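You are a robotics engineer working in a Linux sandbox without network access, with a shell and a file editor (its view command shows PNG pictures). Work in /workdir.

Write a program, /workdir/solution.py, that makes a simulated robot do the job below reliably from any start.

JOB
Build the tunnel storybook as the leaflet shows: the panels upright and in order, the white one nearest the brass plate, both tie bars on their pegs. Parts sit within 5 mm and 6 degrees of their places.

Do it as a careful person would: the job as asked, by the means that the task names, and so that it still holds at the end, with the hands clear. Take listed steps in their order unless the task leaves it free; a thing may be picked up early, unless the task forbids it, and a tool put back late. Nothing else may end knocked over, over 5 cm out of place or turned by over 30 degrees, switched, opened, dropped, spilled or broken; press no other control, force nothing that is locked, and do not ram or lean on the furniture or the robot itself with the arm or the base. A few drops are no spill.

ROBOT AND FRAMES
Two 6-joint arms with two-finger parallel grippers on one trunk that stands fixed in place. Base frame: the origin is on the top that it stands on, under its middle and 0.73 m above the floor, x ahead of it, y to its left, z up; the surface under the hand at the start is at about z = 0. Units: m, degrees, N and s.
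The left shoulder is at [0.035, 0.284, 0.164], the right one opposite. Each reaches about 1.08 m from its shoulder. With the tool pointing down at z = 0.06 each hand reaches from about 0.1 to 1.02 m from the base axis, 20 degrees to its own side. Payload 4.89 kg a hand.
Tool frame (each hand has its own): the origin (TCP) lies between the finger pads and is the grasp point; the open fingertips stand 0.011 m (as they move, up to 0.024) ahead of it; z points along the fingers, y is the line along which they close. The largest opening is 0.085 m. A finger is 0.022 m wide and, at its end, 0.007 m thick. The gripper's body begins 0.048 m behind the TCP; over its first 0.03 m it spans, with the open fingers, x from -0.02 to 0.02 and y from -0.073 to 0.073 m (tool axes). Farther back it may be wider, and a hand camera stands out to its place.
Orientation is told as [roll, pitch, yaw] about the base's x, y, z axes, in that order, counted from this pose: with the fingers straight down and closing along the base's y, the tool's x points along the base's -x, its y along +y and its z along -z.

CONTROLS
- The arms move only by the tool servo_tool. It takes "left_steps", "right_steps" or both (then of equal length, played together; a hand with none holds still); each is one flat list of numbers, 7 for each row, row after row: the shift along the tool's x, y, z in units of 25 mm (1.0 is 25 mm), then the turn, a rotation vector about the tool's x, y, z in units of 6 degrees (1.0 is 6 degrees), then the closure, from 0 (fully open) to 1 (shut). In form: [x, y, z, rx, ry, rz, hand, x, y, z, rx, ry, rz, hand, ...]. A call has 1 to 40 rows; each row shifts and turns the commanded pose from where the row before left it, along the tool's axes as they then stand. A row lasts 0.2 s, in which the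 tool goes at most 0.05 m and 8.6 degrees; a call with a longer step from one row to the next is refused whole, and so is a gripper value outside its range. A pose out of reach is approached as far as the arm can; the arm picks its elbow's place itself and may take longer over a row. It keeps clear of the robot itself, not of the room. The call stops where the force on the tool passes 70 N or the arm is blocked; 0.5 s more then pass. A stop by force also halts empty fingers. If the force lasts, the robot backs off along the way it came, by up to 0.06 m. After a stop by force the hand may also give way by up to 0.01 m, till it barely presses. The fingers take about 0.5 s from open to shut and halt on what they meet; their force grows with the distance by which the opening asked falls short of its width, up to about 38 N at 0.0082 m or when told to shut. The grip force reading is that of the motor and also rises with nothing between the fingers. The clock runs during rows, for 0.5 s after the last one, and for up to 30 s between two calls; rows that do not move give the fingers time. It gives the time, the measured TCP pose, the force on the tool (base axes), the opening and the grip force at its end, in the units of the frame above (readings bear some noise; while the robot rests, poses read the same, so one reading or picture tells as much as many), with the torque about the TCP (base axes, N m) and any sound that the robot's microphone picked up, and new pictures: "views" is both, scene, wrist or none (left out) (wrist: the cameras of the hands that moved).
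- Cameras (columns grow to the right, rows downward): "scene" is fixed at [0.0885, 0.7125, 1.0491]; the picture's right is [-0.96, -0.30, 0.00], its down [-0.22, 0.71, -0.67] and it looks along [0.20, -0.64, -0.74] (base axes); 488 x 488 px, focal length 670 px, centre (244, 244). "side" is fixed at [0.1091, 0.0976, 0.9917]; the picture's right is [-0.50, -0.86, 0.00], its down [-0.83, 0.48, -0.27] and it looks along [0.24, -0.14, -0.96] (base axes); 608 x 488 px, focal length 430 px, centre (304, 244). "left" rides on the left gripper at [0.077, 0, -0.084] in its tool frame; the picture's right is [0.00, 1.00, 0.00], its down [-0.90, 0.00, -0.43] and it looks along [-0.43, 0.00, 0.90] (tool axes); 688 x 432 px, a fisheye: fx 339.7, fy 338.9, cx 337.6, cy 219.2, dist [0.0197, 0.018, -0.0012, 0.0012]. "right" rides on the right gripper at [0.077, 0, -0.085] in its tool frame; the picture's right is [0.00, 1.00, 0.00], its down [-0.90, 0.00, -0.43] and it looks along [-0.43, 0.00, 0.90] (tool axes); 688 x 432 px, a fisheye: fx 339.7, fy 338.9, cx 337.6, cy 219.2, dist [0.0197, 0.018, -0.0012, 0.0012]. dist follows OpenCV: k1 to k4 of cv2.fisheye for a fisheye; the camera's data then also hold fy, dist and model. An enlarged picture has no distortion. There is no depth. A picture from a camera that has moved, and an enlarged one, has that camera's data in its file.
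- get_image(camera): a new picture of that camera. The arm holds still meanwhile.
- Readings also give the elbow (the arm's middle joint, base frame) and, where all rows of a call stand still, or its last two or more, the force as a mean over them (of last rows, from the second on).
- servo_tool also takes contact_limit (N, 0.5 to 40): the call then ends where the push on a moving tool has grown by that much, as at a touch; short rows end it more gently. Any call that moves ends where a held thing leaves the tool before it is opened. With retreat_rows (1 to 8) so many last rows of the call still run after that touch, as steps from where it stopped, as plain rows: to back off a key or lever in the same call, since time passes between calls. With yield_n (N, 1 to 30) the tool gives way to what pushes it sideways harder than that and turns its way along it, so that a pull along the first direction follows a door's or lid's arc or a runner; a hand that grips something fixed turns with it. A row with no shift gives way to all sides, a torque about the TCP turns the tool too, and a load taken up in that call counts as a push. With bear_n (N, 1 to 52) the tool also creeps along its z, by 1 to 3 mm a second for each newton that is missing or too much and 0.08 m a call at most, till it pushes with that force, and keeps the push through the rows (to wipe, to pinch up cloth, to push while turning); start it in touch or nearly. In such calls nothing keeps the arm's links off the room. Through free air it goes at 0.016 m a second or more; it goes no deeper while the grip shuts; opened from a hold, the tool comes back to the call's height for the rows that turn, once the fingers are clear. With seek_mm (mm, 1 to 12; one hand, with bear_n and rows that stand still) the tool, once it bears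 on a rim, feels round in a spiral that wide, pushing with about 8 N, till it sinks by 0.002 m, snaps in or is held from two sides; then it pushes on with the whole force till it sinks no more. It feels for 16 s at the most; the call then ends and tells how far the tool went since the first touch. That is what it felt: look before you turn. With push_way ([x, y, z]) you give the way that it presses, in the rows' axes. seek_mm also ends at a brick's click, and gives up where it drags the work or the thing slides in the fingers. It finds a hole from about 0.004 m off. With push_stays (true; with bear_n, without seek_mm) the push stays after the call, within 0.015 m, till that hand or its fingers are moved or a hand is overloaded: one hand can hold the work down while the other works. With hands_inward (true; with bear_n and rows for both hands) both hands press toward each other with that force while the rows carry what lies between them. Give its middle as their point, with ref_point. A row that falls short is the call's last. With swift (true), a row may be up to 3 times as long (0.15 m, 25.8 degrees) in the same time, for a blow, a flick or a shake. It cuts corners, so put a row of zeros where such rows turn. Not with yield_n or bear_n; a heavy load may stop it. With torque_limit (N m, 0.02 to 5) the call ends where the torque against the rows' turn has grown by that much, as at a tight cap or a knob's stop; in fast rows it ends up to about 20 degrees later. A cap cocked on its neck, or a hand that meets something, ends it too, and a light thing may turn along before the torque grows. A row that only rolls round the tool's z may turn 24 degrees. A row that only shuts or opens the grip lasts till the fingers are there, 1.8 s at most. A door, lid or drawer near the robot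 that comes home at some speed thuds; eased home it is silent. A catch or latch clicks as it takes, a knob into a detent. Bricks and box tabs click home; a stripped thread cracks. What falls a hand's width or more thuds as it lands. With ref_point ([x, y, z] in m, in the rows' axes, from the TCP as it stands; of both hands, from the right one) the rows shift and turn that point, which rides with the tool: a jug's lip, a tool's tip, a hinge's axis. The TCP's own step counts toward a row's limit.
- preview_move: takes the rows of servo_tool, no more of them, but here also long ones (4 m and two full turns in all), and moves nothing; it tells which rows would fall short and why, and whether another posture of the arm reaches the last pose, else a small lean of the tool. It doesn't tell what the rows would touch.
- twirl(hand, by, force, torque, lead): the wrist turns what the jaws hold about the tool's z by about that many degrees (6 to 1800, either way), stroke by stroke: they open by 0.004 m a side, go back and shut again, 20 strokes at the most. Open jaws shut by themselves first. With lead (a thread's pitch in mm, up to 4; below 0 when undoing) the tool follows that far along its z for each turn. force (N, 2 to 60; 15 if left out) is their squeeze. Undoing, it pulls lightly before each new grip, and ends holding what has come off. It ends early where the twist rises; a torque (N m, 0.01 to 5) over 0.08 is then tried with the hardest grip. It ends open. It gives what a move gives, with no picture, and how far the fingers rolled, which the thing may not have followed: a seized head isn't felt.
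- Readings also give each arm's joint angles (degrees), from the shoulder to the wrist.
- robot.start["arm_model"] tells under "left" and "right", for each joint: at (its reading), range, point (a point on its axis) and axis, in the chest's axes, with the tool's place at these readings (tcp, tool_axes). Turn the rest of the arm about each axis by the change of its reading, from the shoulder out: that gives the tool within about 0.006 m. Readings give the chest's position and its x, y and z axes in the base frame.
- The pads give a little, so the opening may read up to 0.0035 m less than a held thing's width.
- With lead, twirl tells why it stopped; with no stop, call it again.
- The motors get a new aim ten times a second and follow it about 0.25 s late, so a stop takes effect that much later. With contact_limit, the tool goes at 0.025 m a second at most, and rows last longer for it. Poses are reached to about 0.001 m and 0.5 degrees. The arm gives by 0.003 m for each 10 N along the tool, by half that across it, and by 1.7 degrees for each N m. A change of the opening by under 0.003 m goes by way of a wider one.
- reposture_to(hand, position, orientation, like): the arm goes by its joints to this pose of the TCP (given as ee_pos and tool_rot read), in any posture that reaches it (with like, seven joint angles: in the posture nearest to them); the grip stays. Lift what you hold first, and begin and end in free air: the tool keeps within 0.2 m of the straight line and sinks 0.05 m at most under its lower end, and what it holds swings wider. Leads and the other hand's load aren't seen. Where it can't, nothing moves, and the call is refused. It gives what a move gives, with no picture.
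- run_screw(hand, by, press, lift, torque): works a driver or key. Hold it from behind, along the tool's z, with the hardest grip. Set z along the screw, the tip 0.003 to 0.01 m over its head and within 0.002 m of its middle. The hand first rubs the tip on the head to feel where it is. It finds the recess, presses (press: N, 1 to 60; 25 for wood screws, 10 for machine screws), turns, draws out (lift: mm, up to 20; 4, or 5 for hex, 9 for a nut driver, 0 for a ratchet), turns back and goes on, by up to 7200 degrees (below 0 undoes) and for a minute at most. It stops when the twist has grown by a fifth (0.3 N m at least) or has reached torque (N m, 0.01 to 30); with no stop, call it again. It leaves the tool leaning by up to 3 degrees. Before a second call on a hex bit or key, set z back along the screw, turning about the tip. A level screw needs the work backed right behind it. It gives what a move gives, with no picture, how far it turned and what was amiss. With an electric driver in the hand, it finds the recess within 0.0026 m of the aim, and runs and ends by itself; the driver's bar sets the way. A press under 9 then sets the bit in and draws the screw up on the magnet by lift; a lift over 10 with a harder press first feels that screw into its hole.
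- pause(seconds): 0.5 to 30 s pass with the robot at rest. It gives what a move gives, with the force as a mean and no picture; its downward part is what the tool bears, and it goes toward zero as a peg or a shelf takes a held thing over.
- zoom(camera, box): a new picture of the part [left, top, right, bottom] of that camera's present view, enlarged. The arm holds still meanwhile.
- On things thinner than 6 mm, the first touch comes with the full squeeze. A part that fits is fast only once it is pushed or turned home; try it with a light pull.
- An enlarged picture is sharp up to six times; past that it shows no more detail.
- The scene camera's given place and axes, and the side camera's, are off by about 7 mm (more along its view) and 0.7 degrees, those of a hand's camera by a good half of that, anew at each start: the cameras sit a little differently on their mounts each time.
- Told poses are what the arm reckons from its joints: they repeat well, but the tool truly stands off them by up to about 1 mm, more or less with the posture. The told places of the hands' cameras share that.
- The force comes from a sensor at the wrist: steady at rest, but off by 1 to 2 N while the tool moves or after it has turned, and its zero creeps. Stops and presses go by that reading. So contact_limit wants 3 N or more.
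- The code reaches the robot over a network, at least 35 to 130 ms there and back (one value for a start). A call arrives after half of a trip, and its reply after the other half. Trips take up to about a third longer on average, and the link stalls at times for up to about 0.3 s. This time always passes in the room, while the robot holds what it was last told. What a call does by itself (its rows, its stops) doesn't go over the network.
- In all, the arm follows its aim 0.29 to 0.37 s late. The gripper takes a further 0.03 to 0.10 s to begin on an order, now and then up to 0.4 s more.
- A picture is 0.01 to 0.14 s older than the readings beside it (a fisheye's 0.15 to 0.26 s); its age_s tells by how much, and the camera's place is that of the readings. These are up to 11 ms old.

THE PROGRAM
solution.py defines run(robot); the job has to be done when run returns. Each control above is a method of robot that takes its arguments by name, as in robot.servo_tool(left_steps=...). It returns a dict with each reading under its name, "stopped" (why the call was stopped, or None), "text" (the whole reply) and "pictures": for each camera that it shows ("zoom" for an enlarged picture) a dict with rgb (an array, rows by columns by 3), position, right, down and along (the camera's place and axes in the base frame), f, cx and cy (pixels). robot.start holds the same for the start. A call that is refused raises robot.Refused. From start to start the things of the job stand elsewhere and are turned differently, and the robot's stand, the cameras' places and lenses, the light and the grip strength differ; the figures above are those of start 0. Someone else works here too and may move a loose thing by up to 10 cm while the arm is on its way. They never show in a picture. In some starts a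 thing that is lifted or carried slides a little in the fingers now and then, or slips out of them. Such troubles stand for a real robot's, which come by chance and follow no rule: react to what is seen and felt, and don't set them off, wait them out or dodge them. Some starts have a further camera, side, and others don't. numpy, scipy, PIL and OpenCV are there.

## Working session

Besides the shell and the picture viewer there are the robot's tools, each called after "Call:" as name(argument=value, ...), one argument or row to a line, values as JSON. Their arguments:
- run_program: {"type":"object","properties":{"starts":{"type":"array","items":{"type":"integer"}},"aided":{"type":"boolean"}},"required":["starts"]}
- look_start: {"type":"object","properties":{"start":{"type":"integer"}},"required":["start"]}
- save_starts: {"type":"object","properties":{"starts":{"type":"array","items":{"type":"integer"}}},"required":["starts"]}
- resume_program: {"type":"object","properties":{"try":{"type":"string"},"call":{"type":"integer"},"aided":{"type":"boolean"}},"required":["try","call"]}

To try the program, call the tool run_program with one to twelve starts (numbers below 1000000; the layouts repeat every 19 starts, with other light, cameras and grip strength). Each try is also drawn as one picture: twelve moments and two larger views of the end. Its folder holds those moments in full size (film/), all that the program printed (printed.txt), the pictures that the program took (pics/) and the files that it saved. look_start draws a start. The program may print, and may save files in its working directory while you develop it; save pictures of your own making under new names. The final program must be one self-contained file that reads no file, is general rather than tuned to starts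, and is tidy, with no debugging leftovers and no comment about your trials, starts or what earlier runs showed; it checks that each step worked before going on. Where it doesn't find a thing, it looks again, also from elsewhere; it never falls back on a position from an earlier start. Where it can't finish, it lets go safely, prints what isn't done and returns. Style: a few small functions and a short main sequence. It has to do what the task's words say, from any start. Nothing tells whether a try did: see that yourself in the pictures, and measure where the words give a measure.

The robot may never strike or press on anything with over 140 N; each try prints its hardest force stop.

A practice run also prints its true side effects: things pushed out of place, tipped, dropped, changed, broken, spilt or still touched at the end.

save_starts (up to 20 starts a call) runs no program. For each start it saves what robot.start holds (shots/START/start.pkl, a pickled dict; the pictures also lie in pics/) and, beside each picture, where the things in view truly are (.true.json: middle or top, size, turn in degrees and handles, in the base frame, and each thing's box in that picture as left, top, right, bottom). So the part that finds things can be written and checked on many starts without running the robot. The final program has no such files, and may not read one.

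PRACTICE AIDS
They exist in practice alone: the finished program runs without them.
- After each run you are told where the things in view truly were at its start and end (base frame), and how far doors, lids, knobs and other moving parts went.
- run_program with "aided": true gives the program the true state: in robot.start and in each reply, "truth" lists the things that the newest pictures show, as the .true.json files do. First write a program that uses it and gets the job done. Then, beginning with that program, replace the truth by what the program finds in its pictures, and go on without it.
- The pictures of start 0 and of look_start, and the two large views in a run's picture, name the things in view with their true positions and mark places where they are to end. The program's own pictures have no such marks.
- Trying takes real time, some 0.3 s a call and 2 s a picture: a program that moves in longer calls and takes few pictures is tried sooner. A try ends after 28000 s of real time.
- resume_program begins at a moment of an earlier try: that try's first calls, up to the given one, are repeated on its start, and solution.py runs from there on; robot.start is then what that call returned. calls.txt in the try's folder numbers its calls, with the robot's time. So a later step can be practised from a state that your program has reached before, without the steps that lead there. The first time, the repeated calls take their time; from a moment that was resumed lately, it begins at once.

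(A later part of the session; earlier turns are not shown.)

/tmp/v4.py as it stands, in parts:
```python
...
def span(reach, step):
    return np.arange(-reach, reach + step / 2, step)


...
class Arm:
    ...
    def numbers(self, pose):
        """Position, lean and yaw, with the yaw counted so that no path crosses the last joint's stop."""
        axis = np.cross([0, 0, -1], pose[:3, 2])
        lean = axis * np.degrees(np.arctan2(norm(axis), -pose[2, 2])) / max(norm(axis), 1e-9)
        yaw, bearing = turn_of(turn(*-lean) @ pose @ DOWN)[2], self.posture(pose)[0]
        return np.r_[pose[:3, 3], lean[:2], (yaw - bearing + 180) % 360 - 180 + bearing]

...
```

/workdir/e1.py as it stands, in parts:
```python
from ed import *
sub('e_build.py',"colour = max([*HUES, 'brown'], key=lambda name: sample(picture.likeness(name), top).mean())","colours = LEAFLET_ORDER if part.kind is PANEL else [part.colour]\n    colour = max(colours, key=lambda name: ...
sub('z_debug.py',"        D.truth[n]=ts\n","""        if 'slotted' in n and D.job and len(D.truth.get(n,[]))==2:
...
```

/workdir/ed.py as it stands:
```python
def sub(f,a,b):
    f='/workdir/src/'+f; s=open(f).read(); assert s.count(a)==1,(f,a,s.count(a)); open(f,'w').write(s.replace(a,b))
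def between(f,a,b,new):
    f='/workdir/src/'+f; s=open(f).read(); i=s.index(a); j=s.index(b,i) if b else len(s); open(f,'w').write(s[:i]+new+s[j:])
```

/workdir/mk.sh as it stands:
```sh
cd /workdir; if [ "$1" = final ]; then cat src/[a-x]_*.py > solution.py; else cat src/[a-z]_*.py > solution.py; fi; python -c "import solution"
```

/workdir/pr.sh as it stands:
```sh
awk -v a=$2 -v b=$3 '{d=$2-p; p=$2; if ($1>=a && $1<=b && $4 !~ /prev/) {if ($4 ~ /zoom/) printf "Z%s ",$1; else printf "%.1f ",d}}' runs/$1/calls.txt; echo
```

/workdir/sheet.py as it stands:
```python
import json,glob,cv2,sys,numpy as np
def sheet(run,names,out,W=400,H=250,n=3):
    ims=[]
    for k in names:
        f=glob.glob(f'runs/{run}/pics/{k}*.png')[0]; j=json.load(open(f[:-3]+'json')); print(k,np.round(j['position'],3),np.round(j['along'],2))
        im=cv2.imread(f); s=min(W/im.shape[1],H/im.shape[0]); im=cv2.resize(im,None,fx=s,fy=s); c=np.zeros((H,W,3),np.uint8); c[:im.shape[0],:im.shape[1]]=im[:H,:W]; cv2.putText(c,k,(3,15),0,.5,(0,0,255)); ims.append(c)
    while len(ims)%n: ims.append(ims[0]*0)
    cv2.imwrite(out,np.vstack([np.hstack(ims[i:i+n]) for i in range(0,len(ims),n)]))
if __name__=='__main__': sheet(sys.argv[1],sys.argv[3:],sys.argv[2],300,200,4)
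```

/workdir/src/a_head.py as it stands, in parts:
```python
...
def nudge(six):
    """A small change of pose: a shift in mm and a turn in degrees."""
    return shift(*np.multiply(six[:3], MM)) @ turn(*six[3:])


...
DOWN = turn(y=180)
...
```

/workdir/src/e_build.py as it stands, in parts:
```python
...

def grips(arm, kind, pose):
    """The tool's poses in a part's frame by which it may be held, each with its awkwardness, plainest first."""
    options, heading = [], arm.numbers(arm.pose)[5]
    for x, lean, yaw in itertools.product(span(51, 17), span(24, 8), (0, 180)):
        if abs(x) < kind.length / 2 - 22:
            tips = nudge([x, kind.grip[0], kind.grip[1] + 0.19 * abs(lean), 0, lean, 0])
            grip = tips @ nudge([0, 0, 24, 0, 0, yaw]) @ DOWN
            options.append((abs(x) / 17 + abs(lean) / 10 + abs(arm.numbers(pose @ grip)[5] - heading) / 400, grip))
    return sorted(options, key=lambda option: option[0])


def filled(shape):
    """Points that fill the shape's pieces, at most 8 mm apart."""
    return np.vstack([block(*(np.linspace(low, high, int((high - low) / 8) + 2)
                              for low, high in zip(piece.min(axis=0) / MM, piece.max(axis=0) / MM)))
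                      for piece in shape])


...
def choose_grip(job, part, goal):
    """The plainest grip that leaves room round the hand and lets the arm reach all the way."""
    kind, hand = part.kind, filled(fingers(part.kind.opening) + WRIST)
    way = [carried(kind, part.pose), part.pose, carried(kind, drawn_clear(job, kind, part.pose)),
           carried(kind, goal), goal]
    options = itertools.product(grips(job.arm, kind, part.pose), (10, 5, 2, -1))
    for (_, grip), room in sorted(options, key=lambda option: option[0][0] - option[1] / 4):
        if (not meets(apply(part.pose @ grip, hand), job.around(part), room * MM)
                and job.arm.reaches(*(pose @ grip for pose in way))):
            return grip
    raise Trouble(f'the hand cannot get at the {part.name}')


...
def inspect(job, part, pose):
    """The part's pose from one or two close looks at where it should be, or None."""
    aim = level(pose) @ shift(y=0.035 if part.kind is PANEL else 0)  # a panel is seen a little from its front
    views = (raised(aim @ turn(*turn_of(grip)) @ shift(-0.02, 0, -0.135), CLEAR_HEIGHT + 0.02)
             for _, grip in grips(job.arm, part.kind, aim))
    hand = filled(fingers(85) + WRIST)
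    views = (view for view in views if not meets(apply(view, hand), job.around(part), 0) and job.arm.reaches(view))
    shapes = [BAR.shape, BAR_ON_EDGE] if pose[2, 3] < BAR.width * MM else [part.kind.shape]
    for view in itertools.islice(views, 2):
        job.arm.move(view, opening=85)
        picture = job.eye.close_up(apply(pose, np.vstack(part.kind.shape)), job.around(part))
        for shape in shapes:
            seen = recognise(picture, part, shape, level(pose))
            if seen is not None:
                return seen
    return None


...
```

Call:
run_program(
  starts=[97,98,99,100,101,102,103,104,105,106,107,108],
)

```text
start 97: the program ran to its end; ended at 547 s after 264 calls; force stops 0; side effects: none; picture: runs/055_start97/film.png
truly, at the start (base frame, m): black pleated side middle [0.33, 0.04, 0.069], turned 177.0 degrees; black pleated side middle [0.403, -0.389, 0.069], turned -163.0 degrees; white painted panel middle [0.312, -0.416, 0.051], turned -73.0 degrees; green painted panel middle [0.146, 0.05, 0.051], turned -93.0 degrees; yellow painted panel middle [0.226, -0.442, 0.051], turned -73.0 degrees; teal painted panel middle [0.281, 0.042, 0.051], turned -93.0 degrees; pink painted panel middle [0.355, -0.404, 0.051], turned -73.0 degrees; blue painted panel middle [0.191, 0.047, 0.051], turned -93.0 degrees; red painted panel middle [0.269, -0.429, 0.051], turned -73.0 degrees; orange painted panel middle [0.236, 0.045, 0.051], turned -93.0 degrees; dark tie bar middle [0.096, -0.151, 0.005], turned -2.0 degrees; dark tie bar middle [0.419, -0.152, 0.005], turned -72.0 degrees; slotted rack middle [0.32, -0.414, 0.01], turned -73.0 degrees; storybook leaflet middle [0.572, -0.192, 0.133], turned -92.0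 degrees; dark wooden plinth middle [0.29, -0.162, 0.019], turned -90.0 degrees; brown front cover middle [0.44, 0.343, 0.014], turned -90.0 degrees
truly, at the end (base frame, m): black pleated side middle [0.291, -0.221, 0.076], turned 90.0 degrees; black pleated side middle [0.291, -0.104, 0.076], turned -90.0 degrees; white painted panel middle [0.232, -0.163, 0.078], turned -90.0 degrees; green painted panel middle [0.248, -0.163, 0.078], turned -90.0 degrees; yellow painted panel middle [0.266, -0.162, 0.078], turned -90.0 degrees; teal painted panel middle [0.283, -0.162, 0.078], turned -90.0 degrees; pink painted panel middle [0.3, -0.162, 0.078], turned -90.0 degrees; blue painted panel middle [0.316, -0.162, 0.078], turned -90.0 degrees; red painted panel middle [0.333, -0.162, 0.078], turned -90.0 degrees; orange painted panel middle [0.351, -0.162, 0.078], turned -90.0 degrees; dark tie bar middle [0.226, -0.162, 0.131], turned -90.0 degrees; dark tie bar middle [0.356, -0.163, 0.131], turned -90.0 degrees; dark wooden plinth middle [0.291, -0.162, 0.019], turned -90.0 degrees; slotted rack middle [0.246, 0.044, 0.01], turned -94.0 degrees; slotted rack middle [0.324, -0.413, 0.01], turned -73.0 degrees; storybook leaflet middle [0.572, -0.192, 0.133], turned -92.0 degrees
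truly, parts that move: orange page flap turns from 180 (shut) to 0 (open) degrees: -0 at the start, -0 to -0 on the way, -0 at the end; purple page flap turns from 180 (shut) to 0 (open) degrees: -0 at the start, -0 to -0 on the way, -0 at the end
The storybook is built.

start 98: the program ran to its end; ended at 564 s after 264 calls; force stops 0; side effects: none; picture: runs/055_start98/film.png
truly, at the start (base frame, m): black pleated side middle [0.514, 0.127, 0.069], turned 173.0 degrees; black pleated side middle [0.403, -0.319, 0.069], turned -156.0 degrees; white painted panel middle [0.316, -0.357, 0.051], turned -66.0 degrees; green painted panel middle [0.33, 0.149, 0.051], turned -97.0 degrees; yellow painted panel middle [0.234, -0.393, 0.051], turned -66.0 degrees; teal painted panel middle [0.464, 0.133, 0.051], turned -97.0 degrees; pink painted panel middle [0.357, -0.339, 0.051], turned -66.0 degrees; blue painted panel middle [0.375, 0.143, 0.051], turned -97.0 degrees; red painted panel middle [0.275, -0.375, 0.051], turned -66.0 degrees; orange painted panel middle [0.42, 0.138, 0.051], turned -97.0 degrees; dark tie bar middle [0.212, -0.079, 0.005], turned -179.0 degrees; dark tie bar middle [0.534, -0.178, 0.005], turned -92.0 degrees; storybook leaflet middle [0.674, -0.112, 0.133], turned -90.0 degrees; slotted rack middle [0.428, 0.137, 0.01], turned -97.0 degrees; orange page flap middle [0.455, 0.37, 0.012], turned to -0.0 degrees (shut 180.0, open 0.0); brown front cover middle [0.54, 0.392, 0.014], turned -90.0 degrees
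truly, at the end (base frame, m): black pleated side middle [0.39, -0.171, 0.076], turned 90.0 degrees; black pleated side middle [0.39, -0.054, 0.076], turned -90.0 degrees; white painted panel middle [0.331, -0.112, 0.078], turned -90.0 degrees; green painted panel middle [0.349, -0.113, 0.078], turned -90.0 degrees; yellow painted panel middle [0.366, -0.112, 0.078], turned -90.0 degrees; teal painted panel middle [0.382, -0.113, 0.078], turned -90.0 degrees; pink painted panel middle [0.399, -0.113, 0.078], turned -90.0 degrees; blue painted panel middle [0.416, -0.112, 0.078], turned -90.0 degrees; red painted panel middle [0.433, -0.113, 0.078], turned -90.0 degrees; orange painted panel middle [0.45, -0.113, 0.078], turned -90.0 degrees; dark tie bar middle [0.454, -0.112, 0.131], turned -90.0 degrees; dark tie bar middle [0.325, -0.114, 0.131], turned -90.0 degrees; dark wooden plinth middle [0.391, -0.113, 0.019], turned -90.0 degrees; slotted rack middle [0.321, -0.354, 0.01], turned -66.0 degrees; storybook leaflet middle [0.674, -0.112, 0.133], turned -90.0 degrees; slotted rack middle [0.426, 0.137, 0.01], turned -97.0 degrees
truly, parts that move: orange page flap turns from 180 (shut) to 0 (open) degrees: -0 at the start, -0 to -0 on the way, -0 at the end; purple page flap turns from 180 (shut) to 0 (open) degrees: -0 at the start, -0 to -0 on the way, -0 at the end
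The storybook is built.

start 99: the program ran to its end; ended at 566 s after 266 calls; force stops 0; side effects: none; picture: runs/055_start99/film.png
truly, at the start (base frame, m): black pleated side middle [0.421, 0.22, 0.069], turned -149.0 degrees; black pleated side middle [0.51, -0.306, 0.069], turned 173.0 degrees; white painted panel middle [0.416, -0.294, 0.051], turned -97.0 degrees; green painted panel middle [0.262, 0.126, 0.051], turned -59.0 degrees; yellow painted panel middle [0.326, -0.283, 0.051], turned -97.0 degrees; teal painted panel middle [0.378, 0.195, 0.051], turned -59.0 degrees; pink painted panel middle [0.46, -0.3, 0.051], turned -97.0 degrees; blue painted panel middle [0.301, 0.149, 0.051], turned -59.0 degrees; red painted panel middle [0.371, -0.288, 0.051], turned -97.0 degrees; orange painted panel middle [0.34, 0.172, 0.051], turned -59.0 degrees; dark tie bar middle [0.175, -0.317, 0.005], turned -154.0 degrees; dark tie bar middle [0.524, -0.079, 0.005], turned -103.0 degrees; brown front cover middle [0.54, 0.442, 0.014], turned -90.0 degrees; storybook leaflet middle [0.672, -0.067, 0.133], turned -90.0 degrees; orange page flap middle [0.455, 0.42, 0.012], turned to -0.0 degrees (shut 180.0, open 0.0); orange fold-up page middle [0.4, 0.442, 0.012], turned -90.0 degrees
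truly, at the end (base frame, m): black pleated side middle [0.391, -0.122, 0.076], turned 90.0 degrees; black pleated side middle [0.391, -0.004, 0.076], turned -90.0 degrees; white painted panel middle [0.332, -0.062, 0.078], turned -90.0 degrees; green painted panel middle [0.348, -0.062, 0.078], turned -90.0 degrees; yellow painted panel middle [0.366, -0.063, 0.078], turned -90.0 degrees; teal painted panel middle [0.383, -0.062, 0.078], turned -90.0 degrees; pink painted panel middle [0.4, -0.063, 0.078], turned -90.0 degrees; blue painted panel middle [0.416, -0.063, 0.078], turned -90.0 degrees; red painted panel middle [0.434, -0.063, 0.078], turned -90.0 degrees; orange painted panel middle [0.45, -0.063, 0.078], turned -90.0 degrees; dark tie bar middle [0.326, -0.062, 0.131], turned -90.0 degrees; dark tie bar middle [0.455, -0.063, 0.131], turned -90.0 degrees; dark wooden plinth middle [0.391, -0.063, 0.019], turned -90.0 degrees; slotted rack middle [0.424, -0.295, 0.01], turned -97.0 degrees; slotted rack middle [0.347, 0.176, 0.01], turned -59.0 degrees; storybook leaflet middle [0.672, -0.067, 0.133], turned -90.0 degrees
truly, parts that move: orange page flap turns from 180 (shut) to 0 (open) degrees: -0 at the start, -0 to -0 on the way, -0 at the end; purple page flap turns from 180 (shut) to 0 (open) degrees: -0 at the start, -0 to -0 on the way, -0 at the end
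The storybook is built.

start 100: the program ran to its end; ended at 845 s after 349 calls; force stops 0; side effects: none; picture: runs/055_start100/film.png
truly, at the start (base frame, m): black pleated side middle [0.424, 0.15, 0.069], turned -178.0 degrees; black pleated side middle [0.441, -0.252, 0.069], turned -166.0 degrees; white painted panel middle [0.349, -0.275, 0.051], turned -76.0 degrees; green painted panel middle [0.24, 0.143, 0.051], turned -88.0 degrees; yellow painted panel middle [0.261, -0.296, 0.051], turned -76.0 degrees; teal painted panel middle [0.375, 0.148, 0.051], turned -88.0 degrees; pink painted panel middle [0.393, -0.264, 0.051], turned -76.0 degrees; blue painted panel middle [0.285, 0.145, 0.051], turned -88.0 degrees; red painted panel middle [0.305, -0.285, 0.051], turned -76.0 degrees; orange painted panel middle [0.33, 0.147, 0.051], turned -88.0 degrees; dark tie bar middle [0.134, -0.261, 0.005], turned 61.0 degrees; dark tie bar middle [0.143, -0.025, 0.005], turned 98.0 degrees; storybook leaflet middle [0.608, -0.098, 0.133], turned -88.0 degrees; slotted rack middle [0.338, 0.147, 0.01], turned -88.0 degrees; brown front cover middle [0.49, 0.442, 0.014], turned -90.0 degrees; orange page flap middle [0.405, 0.42, 0.012], turned to -0.0 degrees (shut 180.0, open 0.0)
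truly, at the end (base frame, m): black pleated side middle [0.34, -0.003, 0.076], turned -90.0 degrees; black pleated side middle [0.34, -0.121, 0.076], turned 90.0 degrees; white painted panel middle [0.281, -0.062, 0.078], turned -90.0 degrees; green painted panel middle [0.298, -0.062, 0.078], turned -90.0 degrees; yellow painted panel middle [0.315, -0.063, 0.078], turned -90.0 degrees; teal painted panel middle [0.332, -0.062, 0.078], turned -90.0 degrees; pink painted panel middle [0.349, -0.062, 0.078], turned -90.0 degrees; blue painted panel middle [0.366, -0.063, 0.078], turned -90.0 degrees; red painted panel middle [0.383, -0.062, 0.078], turned -90.0 degrees; orange painted panel middle [0.4, -0.063, 0.078], turned -90.0 degrees; dark tie bar middle [0.275, -0.063, 0.131], turned 90.0 degrees; dark tie bar middle [0.404, -0.061, 0.131], turned 90.0 degrees; dark wooden plinth middle [0.341, -0.062, 0.019], turned -90.0 degrees; slotted rack middle [0.349, -0.27, 0.01], turned -78.0 degrees; slotted rack middle [0.331, 0.147, 0.01], turned -89.0 degrees; storybook leaflet middle [0.608, -0.098, 0.133], turned -88.0 degrees
truly, parts that move: orange page flap turns from 180 (shut) to 0 (open) degrees: -0 at the start, -0 to -0 on the way, -0 at the end; purple page flap turns from 180 (shut) to 0 (open) degrees: -0 at the start, -0 to -0 on the way, -0 at the end
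right side: it does not sit squarely in the fingers
right side: it does not sit squarely in the fingers
right side: it does not sit squarely in the fingers
right side: it does not sit squarely in the fingers
The storybook is built.

start 101: the program ran to its end; ended at 499 s after 245 calls; force stops 0; side effects: none; picture: runs/055_start101/film.png
truly, at the start (base frame, m): black pleated side middle [0.368, 0.201, 0.069], turned -150.0 degrees; black pleated side middle [0.389, -0.282, 0.069], turned -176.0 degrees; white painted panel middle [0.294, -0.288, 0.051], turned -86.0 degrees; green painted panel middle [0.207, 0.109, 0.051], turned -60.0 degrees; yellow painted panel middle [0.205, -0.294, 0.051], turned -86.0 degrees; teal painted panel middle [0.324, 0.176, 0.051], turned -60.0 degrees; pink painted panel middle [0.339, -0.285, 0.051], turned -86.0 degrees; blue painted panel middle [0.246, 0.131, 0.051], turned -60.0 degrees; red painted panel middle [0.249, -0.291, 0.051], turned -86.0 degrees; orange painted panel middle [0.285, 0.154, 0.051], turned -60.0 degrees; dark tie bar middle [0.162, -0.086, 0.005], turned 151.0 degrees; dark tie bar middle [0.475, -0.056, 0.005], turned -98.0 degrees; storybook leaflet middle [0.617, 0.008, 0.133], turned -89.0 degrees; orange page flap middle [0.405, 0.42, 0.012], turned to -0.0 degrees (shut 180.0, open 0.0); brown front cover middle [0.49, 0.442, 0.014], turned -90.0 degrees; orange fold-up page middle [0.35, 0.442, 0.012], turned -90.0 degrees
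truly, at the end (base frame, m): black pleated side middle [0.341, -0.121, 0.076], turned 90.0 degrees; black pleated side middle [0.341, -0.004, 0.076], turned -90.0 degrees; white painted panel middle [0.293, -0.288, 0.051], turned -86.0 degrees; green painted panel middle [0.208, 0.109, 0.051], turned -60.0 degrees; yellow painted panel middle [0.203, -0.294, 0.051], turned -86.0 degrees; teal painted panel middle [0.372, 0.205, 0.021], turned -61.0 degrees; pink painted panel middle [0.35, -0.063, 0.078], turned -90.0 degrees; blue painted panel middle [0.367, -0.063, 0.078], turned -90.0 degrees; red painted panel middle [0.383, -0.063, 0.078], turned -90.0 degrees; orange painted panel middle [0.4, -0.063, 0.078], turned -90.0 degrees; dark tie bar middle [0.162, -0.086, 0.005], turned 151.0 degrees; dark tie bar middle [0.14, 0.041, 0.005], turned -60.0 degrees; slotted rack middle [0.293, 0.158, 0.01], turned -60.0 degrees; orange page flap middle [0.405, 0.42, 0.012], turned to -0.0 degrees (shut 180.0, open 0.0); orange fold-up page middle [0.35, 0.442, 0.012], turned -90.0 degrees; purple page flap middle [0.265, 0.42, 0.012], turned to -0.0 degrees (shut 180.0, open 0.0)
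truly, parts that move: orange page flap turns from 180 (shut) to 0 (open) degrees: -0 at the start, -0 to -0 on the way, -0 at the end; purple page flap turns from 180 (shut) to 0 (open) degrees: -0 at the start, -0 to -0 on the way, -0 at the end
teal panel: stopped in row 10 (left hand): the held thing left the tool; the commanded pose is now the measured one
Stopped: the teal panel was not found
Not in place: teal panel, yellow panel, green panel, white panel, back tie bar, front tie bar

start 102: the program ran to its end; ended at 573 s after 283 calls; force stops 0; side effects: none; picture: runs/055_start102/film.png
truly, at the start (base frame, m): black pleated side middle [0.449, 0.186, 0.069], turned -169.0 degrees; black pleated side middle [0.376, -0.261, 0.069], turned -154.0 degrees; white painted panel middle [0.291, -0.303, 0.051], turned -64.0 degrees; green painted panel middle [0.267, 0.152, 0.051], turned -79.0 degrees; yellow painted panel middle [0.21, -0.343, 0.051], turned -64.0 degrees; teal painted panel middle [0.4, 0.177, 0.051], turned -79.0 degrees; pink painted panel middle [0.331, -0.283, 0.051], turned -64.0 degrees; blue painted panel middle [0.311, 0.16, 0.051], turned -79.0 degrees; red painted panel middle [0.25, -0.323, 0.051], turned -64.0 degrees; orange painted panel middle [0.356, 0.168, 0.051], turned -79.0 degrees; dark tie bar middle [0.193, -0.043, 0.005], turned -90.0 degrees; dark tie bar middle [0.483, -0.103, 0.005], turned -102.0 degrees; storybook leaflet middle [0.617, -0.106, 0.133], turned -90.0 degrees; brown front cover middle [0.49, 0.442, 0.014], turned -90.0 degrees; dark wooden plinth middle [0.34, -0.062, 0.019], turned -90.0 degrees; orange page flap middle [0.405, 0.42, 0.012], turned to -0.0 degrees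 (shut 180.0, open 0.0)
truly, at the end (base frame, m): black pleated side middle [0.341, -0.121, 0.076], turned 90.0 degrees; black pleated side middle [0.341, -0.004, 0.076], turned -90.0 degrees; white painted panel middle [0.281, -0.063, 0.078], turned -90.0 degrees; green painted panel middle [0.299, -0.063, 0.078], turned -90.0 degrees; yellow painted panel middle [0.316, -0.062, 0.078], turned -90.0 degrees; teal painted panel middle [0.333, -0.063, 0.078], turned -90.0 degrees; pink painted panel middle [0.35, -0.062, 0.078], turned -90.0 degrees; blue painted panel middle [0.366, -0.063, 0.078], turned -90.0 degrees; red painted panel middle [0.384, -0.062, 0.078], turned -90.0 degrees; orange painted panel middle [0.4, -0.063, 0.078], turned -90.0 degrees; dark tie bar middle [0.405, -0.062, 0.131], turned -90.0 degrees; dark tie bar middle [0.276, -0.063, 0.131], turned -90.0 degrees; dark wooden plinth middle [0.341, -0.063, 0.019], turned -90.0 degrees; slotted rack middle [0.299, -0.299, 0.01], turned -64.0 degrees; storybook leaflet middle [0.617, -0.106, 0.133], turned -90.0 degrees; slotted rack middle [0.365, 0.17, 0.01], turned -79.0 degrees
truly, parts that move: orange page flap turns from 180 (shut) to 0 (open) degrees: -0 at the start, -0 to -0 on the way, -0 at the end; purple page flap turns from 180 (shut) to 0 (open) degrees: -0 at the start, -0 to -0 on the way, -0 at the end
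The storybook is built.

start 103: the program ran to its end; ended at 594 s after 296 calls; force stops 0; side effects: none; picture: runs/055_start103/film.png
truly, at the start (base frame, m): black pleated side middle [0.377, 0.147, 0.069], turned -174.0 degrees; black pleated side middle [0.428, -0.307, 0.069], turned 176.0 degrees; white painted panel middle [0.334, -0.3, 0.051], turned -94.0 degrees; green painted panel middle [0.194, 0.127, 0.051], turned -84.0 degrees; yellow painted panel middle [0.244, -0.293, 0.051], turned -94.0 degrees; teal painted panel middle [0.328, 0.141, 0.051], turned -84.0 degrees; pink painted panel middle [0.379, -0.303, 0.051], turned -94.0 degrees; blue painted panel middle [0.238, 0.132, 0.051], turned -84.0 degrees; red painted panel middle [0.289, -0.296, 0.051], turned -94.0 degrees; orange painted panel middle [0.283, 0.136, 0.051], turned -84.0 degrees; dark tie bar middle [0.203, -0.065, 0.005], turned -102.0 degrees; dark tie bar middle [0.515, -0.041, 0.005], turned 90.0 degrees; storybook leaflet middle [0.663, -0.075, 0.133], turned -86.0 degrees; orange page flap middle [0.455, 0.42, 0.012], turned to -0.0 degrees (shut 180.0, open 0.0); brown front cover middle [0.54, 0.442, 0.014], turned -90.0 degrees; orange fold-up page middle [0.4, 0.442, 0.012], turned -90.0 degrees
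truly, at the end (base frame, m): black pleated side middle [0.391, -0.121, 0.076], turned 90.0 degrees; black pleated side middle [0.391, -0.004, 0.076], turned -90.0 degrees; white painted panel middle [0.331, -0.063, 0.078], turned -90.0 degrees; green painted panel middle [0.349, -0.062, 0.078], turned -90.0 degrees; yellow painted panel middle [0.366, -0.062, 0.078], turned -90.0 degrees; teal painted panel middle [0.383, -0.062, 0.078], turned -90.0 degrees; pink painted panel middle [0.4, -0.062, 0.078], turned -90.0 degrees; blue painted panel middle [0.417, -0.062, 0.078], turned -90.0 degrees; red painted panel middle [0.433, -0.062, 0.078], turned -90.0 degrees; orange painted panel middle [0.45, -0.063, 0.078], turned -90.0 degrees; dark tie bar middle [0.455, -0.062, 0.131], turned -90.0 degrees; dark tie bar middle [0.326, -0.062, 0.131], turned 90.0 degrees; dark wooden plinth middle [0.391, -0.063, 0.019], turned -90.0 degrees; slotted rack middle [0.343, -0.3, 0.01], turned -94.0 degrees; slotted rack middle [0.293, 0.137, 0.01], turned -84.0 degrees; storybook leaflet middle [0.663, -0.075, 0.133], turned -86.0 degrees
truly, parts that move: orange page flap turns from 180 (shut) to 0 (open) degrees: -0 at the start, -0 to -0 on the way, -0 at the end; purple page flap turns from 180 (shut) to 0 (open) degrees: -0 at the start, -0 to -0 on the way, -0 at the end
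front tie bar: the fingers closed to 0 mm instead of 14
The storybook is built.

start 104: the program ran to its end; ended at 578 s after 266 calls; force stops 0; side effects: none; picture: runs/055_start104/film.png
truly, at the start (base frame, m): black pleated side middle [0.412, 0.134, 0.069], turned 168.0 degrees; black pleated side middle [0.359, -0.31, 0.069], turned 172.0 degrees; white painted panel middle [0.265, -0.297, 0.051], turned -98.0 degrees; green painted panel middle [0.231, 0.173, 0.051], turned -102.0 degrees; yellow painted panel middle [0.176, -0.284, 0.051], turned -98.0 degrees; teal painted panel middle [0.363, 0.144, 0.051], turned -102.0 degrees; pink painted panel middle [0.31, -0.303, 0.051], turned -98.0 degrees; blue painted panel middle [0.275, 0.163, 0.051], turned -102.0 degrees; red painted panel middle [0.221, -0.29, 0.051], turned -98.0 degrees; orange painted panel middle [0.319, 0.154, 0.051], turned -102.0 degrees; dark tie bar middle [0.147, -0.146, 0.005], turned 5.0 degrees; dark tie bar middle [0.479, -0.09, 0.005], turned 70.0 degrees; storybook leaflet middle [0.624, -0.062, 0.133], turned -90.0 degrees; dark wooden plinth middle [0.34, -0.062, 0.019], turned -90.0 degrees; brown front cover middle [0.49, 0.442, 0.014], turned -90.0 degrees; orange page flap middle [0.405, 0.42, 0.012], turned to -0.0 degrees (shut 180.0, open 0.0)
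truly, at the end (base frame, m): black pleated side middle [0.341, -0.121, 0.076], turned 90.0 degrees; black pleated side middle [0.341, -0.004, 0.076], turned -90.0 degrees; white painted panel middle [0.281, -0.062, 0.078], turned -90.0 degrees; green painted panel middle [0.299, -0.063, 0.078], turned -90.0 degrees; yellow painted panel middle [0.316, -0.063, 0.078], turned -90.0 degrees; teal painted panel middle [0.333, -0.063, 0.078], turned -90.0 degrees; pink painted panel middle [0.35, -0.062, 0.078], turned -90.0 degrees; blue painted panel middle [0.366, -0.062, 0.078], turned -90.0 degrees; red painted panel middle [0.384, -0.062, 0.078], turned -90.0 degrees; orange painted panel middle [0.4, -0.062, 0.078], turned -90.0 degrees; dark tie bar middle [0.275, -0.063, 0.131], turned 90.0 degrees; dark tie bar middle [0.406, -0.063, 0.131], turned 90.0 degrees; dark wooden plinth middle [0.341, -0.062, 0.019], turned -90.0 degrees; slotted rack middle [0.333, 0.151, 0.01], turned -102.0 degrees; slotted rack middle [0.278, -0.299, 0.01], turned -98.0 degrees; storybook leaflet middle [0.624, -0.062, 0.133], turned -90.0 degrees
truly, parts that move: orange page flap turns from 180 (shut) to 0 (open) degrees: -0 at the start, -0 to -0 on the way, -0 at the end; purple page flap turns from 180 (shut) to 0 (open) degrees: -0 at the start, -0 to -0 on the way, -0 at the end
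The storybook is built.

start 105: the program ran to its end; ended at 496 s after 245 calls; force stops 0; side effects: none; picture: runs/055_start105/film.png
truly, at the start (base frame, m): black pleated side middle [0.523, 0.126, 0.069], turned 175.0 degrees; black pleated side middle [0.451, -0.355, 0.069], turned 164.0 degrees; white painted panel middle [0.36, -0.329, 0.051], turned -106.0 degrees; green painted panel middle [0.339, 0.142, 0.051], turned -95.0 degrees; yellow painted panel middle [0.273, -0.305, 0.051], turned -106.0 degrees; teal painted panel middle [0.474, 0.131, 0.051], turned -95.0 degrees; pink painted panel middle [0.403, -0.341, 0.051], turned -106.0 degrees; blue painted panel middle [0.384, 0.138, 0.051], turned -95.0 degrees; red painted panel middle [0.316, -0.317, 0.051], turned -106.0 degrees; orange painted panel middle [0.429, 0.135, 0.051], turned -95.0 degrees; dark tie bar middle [0.201, 0.093, 0.005], turned 103.0 degrees; dark tie bar middle [0.547, -0.188, 0.005], turned -91.0 degrees; storybook leaflet middle [0.674, -0.112, 0.133], turned -90.0 degrees; orange page flap middle [0.455, 0.37, 0.012], turned to -0.0 degrees (shut 180.0, open 0.0); brown front cover middle [0.54, 0.392, 0.014], turned -90.0 degrees; slotted rack middle [0.437, 0.134, 0.01], turned -95.0 degrees
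truly, at the end (base frame, m): black pleated side middle [0.391, -0.054, 0.076], turned -90.0 degrees; black pleated side middle [0.391, -0.171, 0.076], turned 90.0 degrees; white painted panel middle [0.332, -0.113, 0.078], turned -90.0 degrees; green painted panel middle [0.349, -0.113, 0.078], turned -90.0 degrees; yellow painted panel middle [0.365, -0.113, 0.078], turned -90.0 degrees; teal painted panel middle [0.383, -0.114, 0.078], turned -90.0 degrees; pink painted panel middle [0.4, -0.113, 0.078], turned -90.0 degrees; blue painted panel middle [0.417, -0.113, 0.078], turned -90.0 degrees; red painted panel middle [0.433, -0.113, 0.078], turned -90.0 degrees; orange painted panel middle [0.451, -0.113, 0.078], turned -90.0 degrees; dark tie bar middle [0.456, -0.113, 0.131], turned 90.0 degrees; dark tie bar middle [0.326, -0.114, 0.131], turned -90.0 degrees; dark wooden plinth middle [0.391, -0.113, 0.019], turned -90.0 degrees; slotted rack middle [0.372, -0.333, 0.01], turned -105.0 degrees; slotted rack middle [0.439, 0.134, 0.01], turned -95.0 degrees; storybook leaflet middle [0.674, -0.112, 0.133], turned -90.0 degrees
truly, parts that move: orange page flap turns from 180 (shut) to 0 (open) degrees: -0 at the start, -0 to -0 on the way, -0 at the end; purple page flap turns from 180 (shut) to 0 (open) degrees: -0 at the start, -0 to -0 on the way, -0 at the end
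The storybook is built.

start 106: the program ran to its end; ended at 567 s after 268 calls; force stops 0; side effects: none; picture: runs/055_start106/film.png
truly, at the start (base frame, m): black pleated side middle [0.509, 0.082, 0.069], turned 171.0 degrees; black pleated side middle [0.484, -0.33, 0.069], turned -169.0 degrees; white painted panel middle [0.391, -0.347, 0.051], turned -79.0 degrees; green painted panel middle [0.326, 0.11, 0.051], turned -99.0 degrees; yellow painted panel middle [0.303, -0.364, 0.051], turned -79.0 degrees; teal painted panel middle [0.46, 0.089, 0.051], turned -99.0 degrees; pink painted panel middle [0.435, -0.339, 0.051], turned -79.0 degrees; blue painted panel middle [0.371, 0.103, 0.051], turned -99.0 degrees; red painted panel middle [0.347, -0.356, 0.051], turned -79.0 degrees; orange painted panel middle [0.415, 0.096, 0.051], turned -99.0 degrees; dark tie bar middle [0.197, -0.175, 0.005], turned 168.0 degrees; dark tie bar middle [0.513, -0.157, 0.005], turned -93.0 degrees; slotted rack middle [0.423, 0.095, 0.01], turned -99.0 degrees; storybook leaflet middle [0.662, -0.157, 0.133], turned -91.0 degrees; orange page flap middle [0.455, 0.37, 0.012], turned to -0.0 degrees (shut 180.0, open 0.0); brown front cover middle [0.54, 0.392, 0.014], turned -90.0 degrees
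truly, at the end (base frame, m): black pleated side middle [0.391, -0.055, 0.076], turned -90.0 degrees; black pleated side middle [0.39, -0.172, 0.076], turned 90.0 degrees; white painted panel middle [0.331, -0.113, 0.078], turned -90.0 degrees; green painted panel middle [0.349, -0.114, 0.078], turned -91.0 degrees; yellow painted panel middle [0.366, -0.114, 0.078], turned -91.0 degrees; teal painted panel middle [0.382, -0.113, 0.078], turned -90.0 degrees; pink painted panel middle [0.4, -0.114, 0.078], turned -90.0 degrees; blue painted panel middle [0.416, -0.113, 0.078], turned -90.0 degrees; red painted panel middle [0.433, -0.113, 0.078], turned -90.0 degrees; orange painted panel middle [0.45, -0.113, 0.078], turned -90.0 degrees; dark tie bar middle [0.325, -0.114, 0.131], turned 90.0 degrees; dark tie bar middle [0.454, -0.113, 0.131], turned -90.0 degrees; dark wooden plinth middle [0.391, -0.113, 0.019], turned -90.0 degrees; slotted rack middle [0.398, -0.346, 0.01], turned -79.0 degrees; slotted rack middle [0.423, 0.095, 0.01], turned -99.0 degrees; storybook leaflet middle [0.662, -0.157, 0.133], turned -91.0 degrees
truly, parts that move: orange page flap turns from 180 (shut) to 0 (open) degrees: -0 at the start, -0 to -0 on the way, -0 at the end; purple page flap turns from 180 (shut) to 0 (open) degrees: -0 at the start, -0 to -0 on the way, -0 at the end
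The storybook is built.

start 107: the program ran to its end; ended at 564 s after 270 calls; force stops 0; side effects: none; picture: runs/055_start107/film.png
truly, at the start (base frame, m): black pleated side middle [0.385, 0.191, 0.069], turned 176.0 degrees; black pleated side middle [0.448, -0.27, 0.069], turned -153.0 degrees; white painted panel middle [0.364, -0.314, 0.051], turned -63.0 degrees; green painted panel middle [0.201, 0.205, 0.051], turned -94.0 degrees; yellow painted panel middle [0.284, -0.355, 0.051], turned -63.0 degrees; teal painted panel middle [0.336, 0.194, 0.051], turned -94.0 degrees; pink painted panel middle [0.404, -0.293, 0.051], turned -63.0 degrees; blue painted panel middle [0.246, 0.201, 0.051], turned -94.0 degrees; red painted panel middle [0.324, -0.334, 0.051], turned -63.0 degrees; orange painted panel middle [0.291, 0.198, 0.051], turned -94.0 degrees; dark tie bar middle [0.172, -0.094, 0.005], turned -98.0 degrees; dark tie bar middle [0.483, -0.068, 0.005], turned -76.0 degrees; storybook leaflet middle [0.624, -0.062, 0.133], turned -90.0 degrees; brown front cover middle [0.49, 0.442, 0.014], turned -90.0 degrees; orange page flap middle [0.405, 0.42, 0.012], turned to -0.0 degrees (shut 180.0, open 0.0); cream spacer middle [0.475, 0.613, 0.011], turned -90.0 degrees
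truly, at the end (base frame, m): black pleated side middle [0.341, -0.122, 0.076], turned 90.0 degrees; black pleated side middle [0.341, -0.004, 0.076], turned -90.0 degrees; white painted panel middle [0.281, -0.062, 0.078], turned -90.0 degrees; green painted panel middle [0.299, -0.063, 0.078], turned -90.0 degrees; yellow painted panel middle [0.316, -0.062, 0.078], turned -90.0 degrees; teal painted panel middle [0.333, -0.062, 0.078], turned -90.0 degrees; pink painted panel middle [0.35, -0.062, 0.078], turned -90.0 degrees; blue painted panel middle [0.366, -0.063, 0.078], turned -90.0 degrees; red painted panel middle [0.383, -0.063, 0.078], turned -90.0 degrees; orange painted panel middle [0.4, -0.063, 0.078], turned -90.0 degrees; dark tie bar middle [0.406, -0.063, 0.131], turned -90.0 degrees; dark tie bar middle [0.276, -0.062, 0.131], turned -90.0 degrees; dark wooden plinth middle [0.341, -0.063, 0.019], turned -90.0 degrees; slotted rack middle [0.373, -0.309, 0.01], turned -62.0 degrees; storybook leaflet middle [0.624, -0.062, 0.133], turned -90.0 degrees; slotted rack middle [0.302, 0.197, 0.01], turned -94.0 degrees
truly, parts that move: orange page flap turns from 180 (shut) to 0 (open) degrees: -0 at the start, -0 to -0 on the way, -0 at the end; purple page flap turns from 180 (shut) to 0 (open) degrees: -0 at the start, -0 to -0 on the way, -0 at the end
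The storybook is built.

start 108: the program ran to its end; ended at 578 s after 283 calls; force stops 0; side effects: none; picture: runs/055_start108/film.png
truly, at the start (base frame, m): black pleated side middle [0.395, 0.168, 0.069], turned -161.0 degrees; black pleated side middle [0.513, -0.323, 0.069], turned 178.0 degrees; white painted panel middle [0.418, -0.32, 0.051], turned -92.0 degrees; green painted panel middle [0.221, 0.107, 0.051], turned -71.0 degrees; yellow painted panel middle [0.328, -0.317, 0.051], turned -92.0 degrees; teal painted panel middle [0.348, 0.152, 0.051], turned -71.0 degrees; pink painted panel middle [0.463, -0.322, 0.051], turned -92.0 degrees; blue painted panel middle [0.263, 0.122, 0.051], turned -71.0 degrees; red painted panel middle [0.373, -0.319, 0.051], turned -92.0 degrees; orange painted panel middle [0.306, 0.137, 0.051], turned -71.0 degrees; dark tie bar middle [0.137, -0.147, 0.005], turned -113.0 degrees; dark tie bar middle [0.533, -0.093, 0.005], turned -95.0 degrees; brown front cover middle [0.54, 0.393, 0.014], turned -90.0 degrees; orange page flap middle [0.455, 0.37, 0.012], turned to -0.0 degrees (shut 180.0, open 0.0); storybook leaflet middle [0.669, -0.139, 0.133], turned -88.0 degrees; orange fold-up page middle [0.4, 0.393, 0.012], turned -90.0 degrees
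truly, at the end (base frame, m): black pleated side middle [0.391, -0.054, 0.076], turned -90.0 degrees; black pleated side middle [0.391, -0.171, 0.076], turned 90.0 degrees; white painted panel middle [0.331, -0.112, 0.078], turned -90.0 degrees; green painted panel middle [0.349, -0.112, 0.078], turned -89.0 degrees; yellow painted panel middle [0.366, -0.112, 0.078], turned -90.0 degrees; teal painted panel middle [0.383, -0.112, 0.078], turned -90.0 degrees; pink painted panel middle [0.4, -0.113, 0.078], turned -90.0 degrees; blue painted panel middle [0.417, -0.112, 0.078], turned -90.0 degrees; red painted panel middle [0.433, -0.112, 0.078], turned -90.0 degrees; orange painted panel middle [0.45, -0.112, 0.078], turned -90.0 degrees; dark tie bar middle [0.456, -0.112, 0.131], turned -90.0 degrees; dark tie bar middle [0.326, -0.113, 0.131], turned -90.0 degrees; dark wooden plinth middle [0.391, -0.113, 0.019], turned -90.0 degrees; slotted rack middle [0.315, 0.14, 0.01], turned -71.0 degrees; slotted rack middle [0.428, -0.32, 0.01], turned -92.0 degrees; storybook leaflet middle [0.669, -0.139, 0.133], turned -88.0 degrees
truly, parts that move: orange page flap turns from 180 (shut) to 0 (open) degrees: -0 at the start, -0 to -0 on the way, -0 at the end; purple page flap turns from 180 (shut) to 0 (open) degrees: -0 at the start, -0 to -0 on the way, -0 at the end
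left side: stopped in row 7 (left hand): the held thing left the tool; the commanded pose is now the measured one
red panel: stopped in row 8 (left hand): the held thing left the tool; the commanded pose is now the measured one
The storybook is built.
```

```bash
cd /workdir
sh pr.sh 055_start100 34 180; ls runs/055_start100/pics | grep png | sed -n 14,42p | tr '\n' ' '
```

```text
Z34 2.8 Z37 1.8 4.8 1.6 2.8 3.6 1.4 Z45 2.1 4.5 1.6 2.0 1.6 Z52 3.4 Z55 1.8 4.8 1.6 2.8 4.0 1.4 Z63 2.1 3.1 13.6 1.3 2.8 1.4 1.4 Z71 4.3 8.8 5.5 1.6 2.0 1.6 Z79 1.8 4.8 2.0 2.8 4.0 1.4 Z87 2.1 3.0 17.4 1.2 2.8 1.4 1.4 Z95 2.2 4.0 2.6 1.4 1.4 Z101 4.4 8.8 4.9 15.7 1.5 2.0 1.6 Z110 1.8 4.8 1.6 2.8 3.9 1.4 Z118 2.2 3.1 17.6 1.2 2.8 1.4 1.4 Z126 4.4 8.8 5.4 1.6 2.0 1.6 Z134 1.8 4.6 1.6 2.7 4.0 1.5 Z142 2.2 3.0 17.6 1.2 2.8 1.4 1.4 Z150 4.3 8.8 4.8 17.6 2.5 1.9 1.6 Z159 1.7 4.6 1.8 2.8 4.0 1.4 Z167 2.1 4.6 1.5 1.9 1.5 Z174 3.8 Z177 2.0 6.2 
034_zoom.png 036_zoom.png 039_zoom.png 041_zoom.png 045_zoom.png 056_zoom.png 064_zoom.png 068_zoom.png 079_zoom.png 088_zoom.png 099_zoom.png 108_zoom.png 118_zoom.png 125_zoom.png 136_zoom.png 145_zoom.png 154_zoom.png 163_zoom.png 172_zoom.png 181_zoom.png 192_zoom.png 200_zoom.png 208_zoom.png 211_zoom.png 226_zoom.png 229_zoom.png 244_zoom.png 248_zoom.png 263_zoom.png 
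```

```bash
cd /workdir && python sheet.py 055_start100 v100.png 056 064 068 079 088 099 108 118 125 145 200 208
```

```text
056 [ 0.231 -0.002  0.362] [ 0.43 -0.01 -0.9 ]
064 [0.281 0.002 0.348] [ 0.43 -0.   -0.9 ]
068 [ 0.428 -0.196  0.339] [ 0.09 -0.42 -0.9 ]
079 [ 0.445 -0.121  0.362] [-0.43  0.   -0.9 ]
088 [ 0.443 -0.121  0.363] [-0.43  0.   -0.9 ]
099 [ 0.432 -0.194  0.34 ] [ 0.1  -0.42 -0.9 ]
108 [ 0.444 -0.12   0.362] [-0.43  0.   -0.9 ]
118 [ 0.444 -0.12   0.361] [-0.44 -0.   -0.9 ]
125 [ 0.442 -0.12   0.363] [-0.43 -0.   -0.9 ]
145 [ 0.446 -0.12   0.362] [-0.44  0.   -0.9 ]
200 [ 0.444 -0.12   0.361] [-0.43 -0.   -0.9 ]
208 [ 0.395 -0.125  0.347] [-0.43  0.   -0.9 ]
```

View /workdir/v100.png

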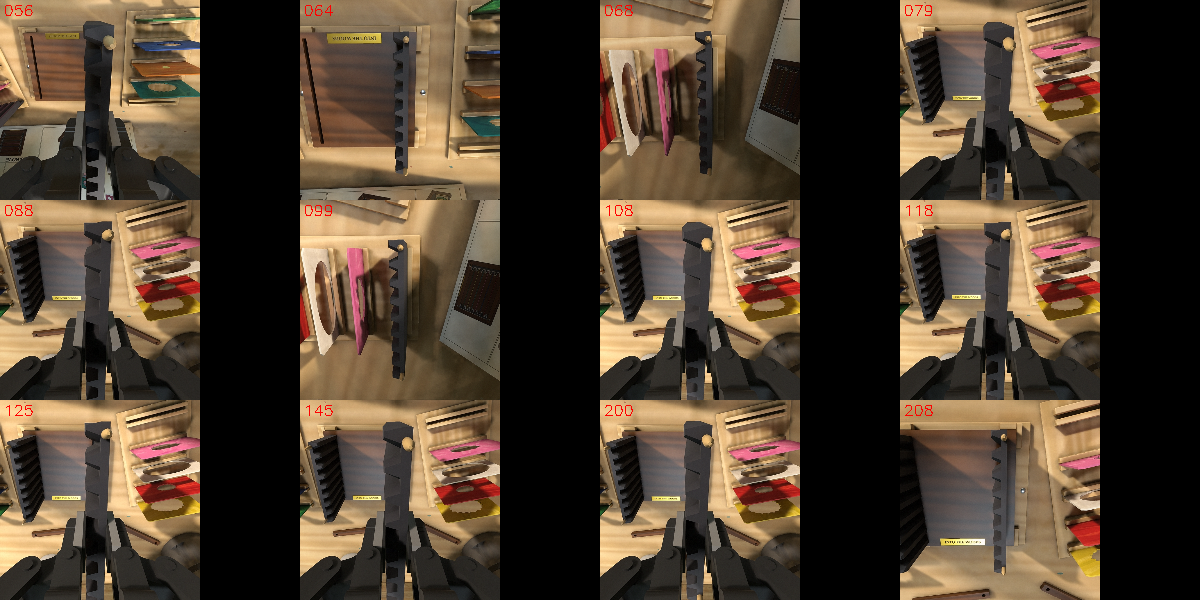

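```bash
cd /workdir && cat > t_side.py <<'E'
import glob,re,numpy as np
np.set_printoptions(precision=2,suppress=True,linewidth=200)
V=lambda s:np.array([float(x) for x in s.split()])
rows=[]
for f in sorted(glob.glob('runs/0*/o.txt')):
    n=int(f[5:8])
    if n<16 or n in(43,46): continue
    P=None;name=None
    for l in open(f):
        b=re.findall(r'\[([^\]]*)\]',l)
        if l.startswith(' calib') and len(b)==2: P=V(b[1])
        elif l.startswith('#'): name=l.split()[2] if 'side' in l else None; seen=held=None; g=V(b[0])[2] if b else 0
        elif name and P is not None:
            if l.startswith('  seen') and b and seen is None: seen=V(b[0])
            if l.startswith('  grip'): g=V(b[0])[2]
            if l.startswith('  held') and len(b)==2 and held is None: held,err=V(b[0]),V(b[1])
            if l.startswith('  touch') and held is not None:
                s=-1 if name=='left' else 1
                rows.append([n,int(re.search(r'start(\d+)',f)[1])%19,s,g,P[0],P[1],s*err[0],s*err[1],s*held[0],held[1],float(l.split()[2]),seen[0]*s]); name=None
R=np.array(rows); print(len(R))
print('plinth err',R[:,4:6].mean(0),R[:,4:6].std(0))
for s in(-1,1):
  for g in(-1,1):
    r=R[(R[:,2]==s)&(R[:,3]==g)]
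    if len(r):
        e=r[:,4:6]-r[:,6:8]; q=abs(r[:,9])<2.5; e0=(e[:,0]+r[:,8])[q]
        print(s,g,len(r),'aim err',e.mean(0),e.std(0),'| x without held: %.2f %.2f'%(e0.mean(),e0.std()),'| held x %.2f %.2f'%(r[q,8].mean(),r[q,8].std()),'| in-hand err',r[:,6:8].mean(0),r[:,6:8].std(0),'rim',(r[:,10]>22).sum())
q=abs(R[:,9])<2.5
for k in(0,.25,.5,.75,1): e=(R[:,4]-R[:,6]+(1-k)*R[:,8])[q]; print(k,np.sqrt((e**2).mean()).round(2))
print(np.c_[R[:,:4],R[:,4:6]-R[:,6:8],R[:,8:11]][R[:,10]>22])
E
python t_side.py
```

```text
97
plinth err [ 0.1  -0.61] [0.7 0.6]
-1 -1 1 aim err [ 2.4 -2. ] [0. 0.] | x without held: 0.10 0.00 | held x -2.30 0.00 | in-hand err [-1.3  0.7] [0. 0.] rim 0
-1 1 48 aim err [ 0.04 -0.66] [0.4  0.68] | x without held: -0.12 0.99 | held x -0.14 0.88 | in-hand err [0.02 0.07] [0.7  0.37] rim 6
1 -1 28 aim err [-0.   -0.51] [0.39 0.64] | x without held: 0.15 0.96 | held x 0.12 0.82 | in-hand err [ 0.2  -0.02] [0.77 0.35] rim 1
1 1 20 aim err [ 0.04 -0.66] [1.11 0.69] | x without held: 0.21 0.98 | held x 0.16 0.59 | in-hand err [-0.03 -0.07] [0.72 0.28] rim 4
0 0.98
0.25 0.84
0.5 0.73
0.75 0.67
1 0.68
[[16.   6.   1.   1.  -0.7 -1.2  0.8 -1.6 29. ]
 [17.  13.  -1.   1.  -0.2 -0.9 -0.3  0.1 29.8]
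 [17.  15.  -1.   1.  -0.4 -1.2 -0.1 -0.5 30. ]
 [18.  12.  -1.   1.  -0.3 -1.6 -0.6  0.6 30.4]
 [24.  10.   1.  -1.  -0.5  0.2 -0.2 -0.8 29. ]
 [28.  11.  -1.   1.   0.5 -2.3 -1.9 -0.6 29.4]
 [38.   2.  -1.   1.   0.4  1.1  0.4 -0.5 29.5]
 [38.   2.   1.   1.  -1.   1.4 -0.4 -1.2 29.2]
 [50.   5.  -1.   1.   0.1 -1.5 -0.4 -0.7 29.8]
 [50.   5.   1.   1.   1.7 -1.1 -0.1 -1.2 27. ]
 [50.   7.   1.   1.   0.5  0.  -0.4 -0.1 30.2]]
```

```bash
cd /workdir && python - <<'E'
from ed import *
between('e_build.py','def grips(','def filled','''def grips(arm, part, pose):
    """The tool's poses in a part's frame by which it may be held, each with its awkwardness, plainest first."""
    options, kind, heading = [], part.kind, arm.numbers(arm.pose)[5]
    for x, lean, yaw in itertools.product(span(51, 17), span(24, 8), (0, 180)):
        if abs(x) < kind.length / 2 - 22:
            tips = nudge([x, kind.grip[0], kind.grip[1] + 0.19 * abs(lean), 0, lean, 0])
            grip = tips @ nudge([0, 0, 24, 0, 0, yaw]) @ DOWN
            swing = abs(arm.numbers(pose @ grip)[5] - heading)
            facing = (part.place @ grip)[0, 0]  # errors cancel if the hand faces as when it measured the plinth
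            options.append((abs(x) / 17 + abs(lean) / 10 + swing / 400 + facing / 2, grip))
    return sorted(options, key=lambda option: option[0])


''')
sub('e_build.py','grips(job.arm, kind, part.pose)','grips(job.arm, part, part.pose)')
sub('e_build.py','grips(job.arm, part.kind, aim)','grips(job.arm, part, aim)')
E
sh mk.sh
```

```text
(no output)
```

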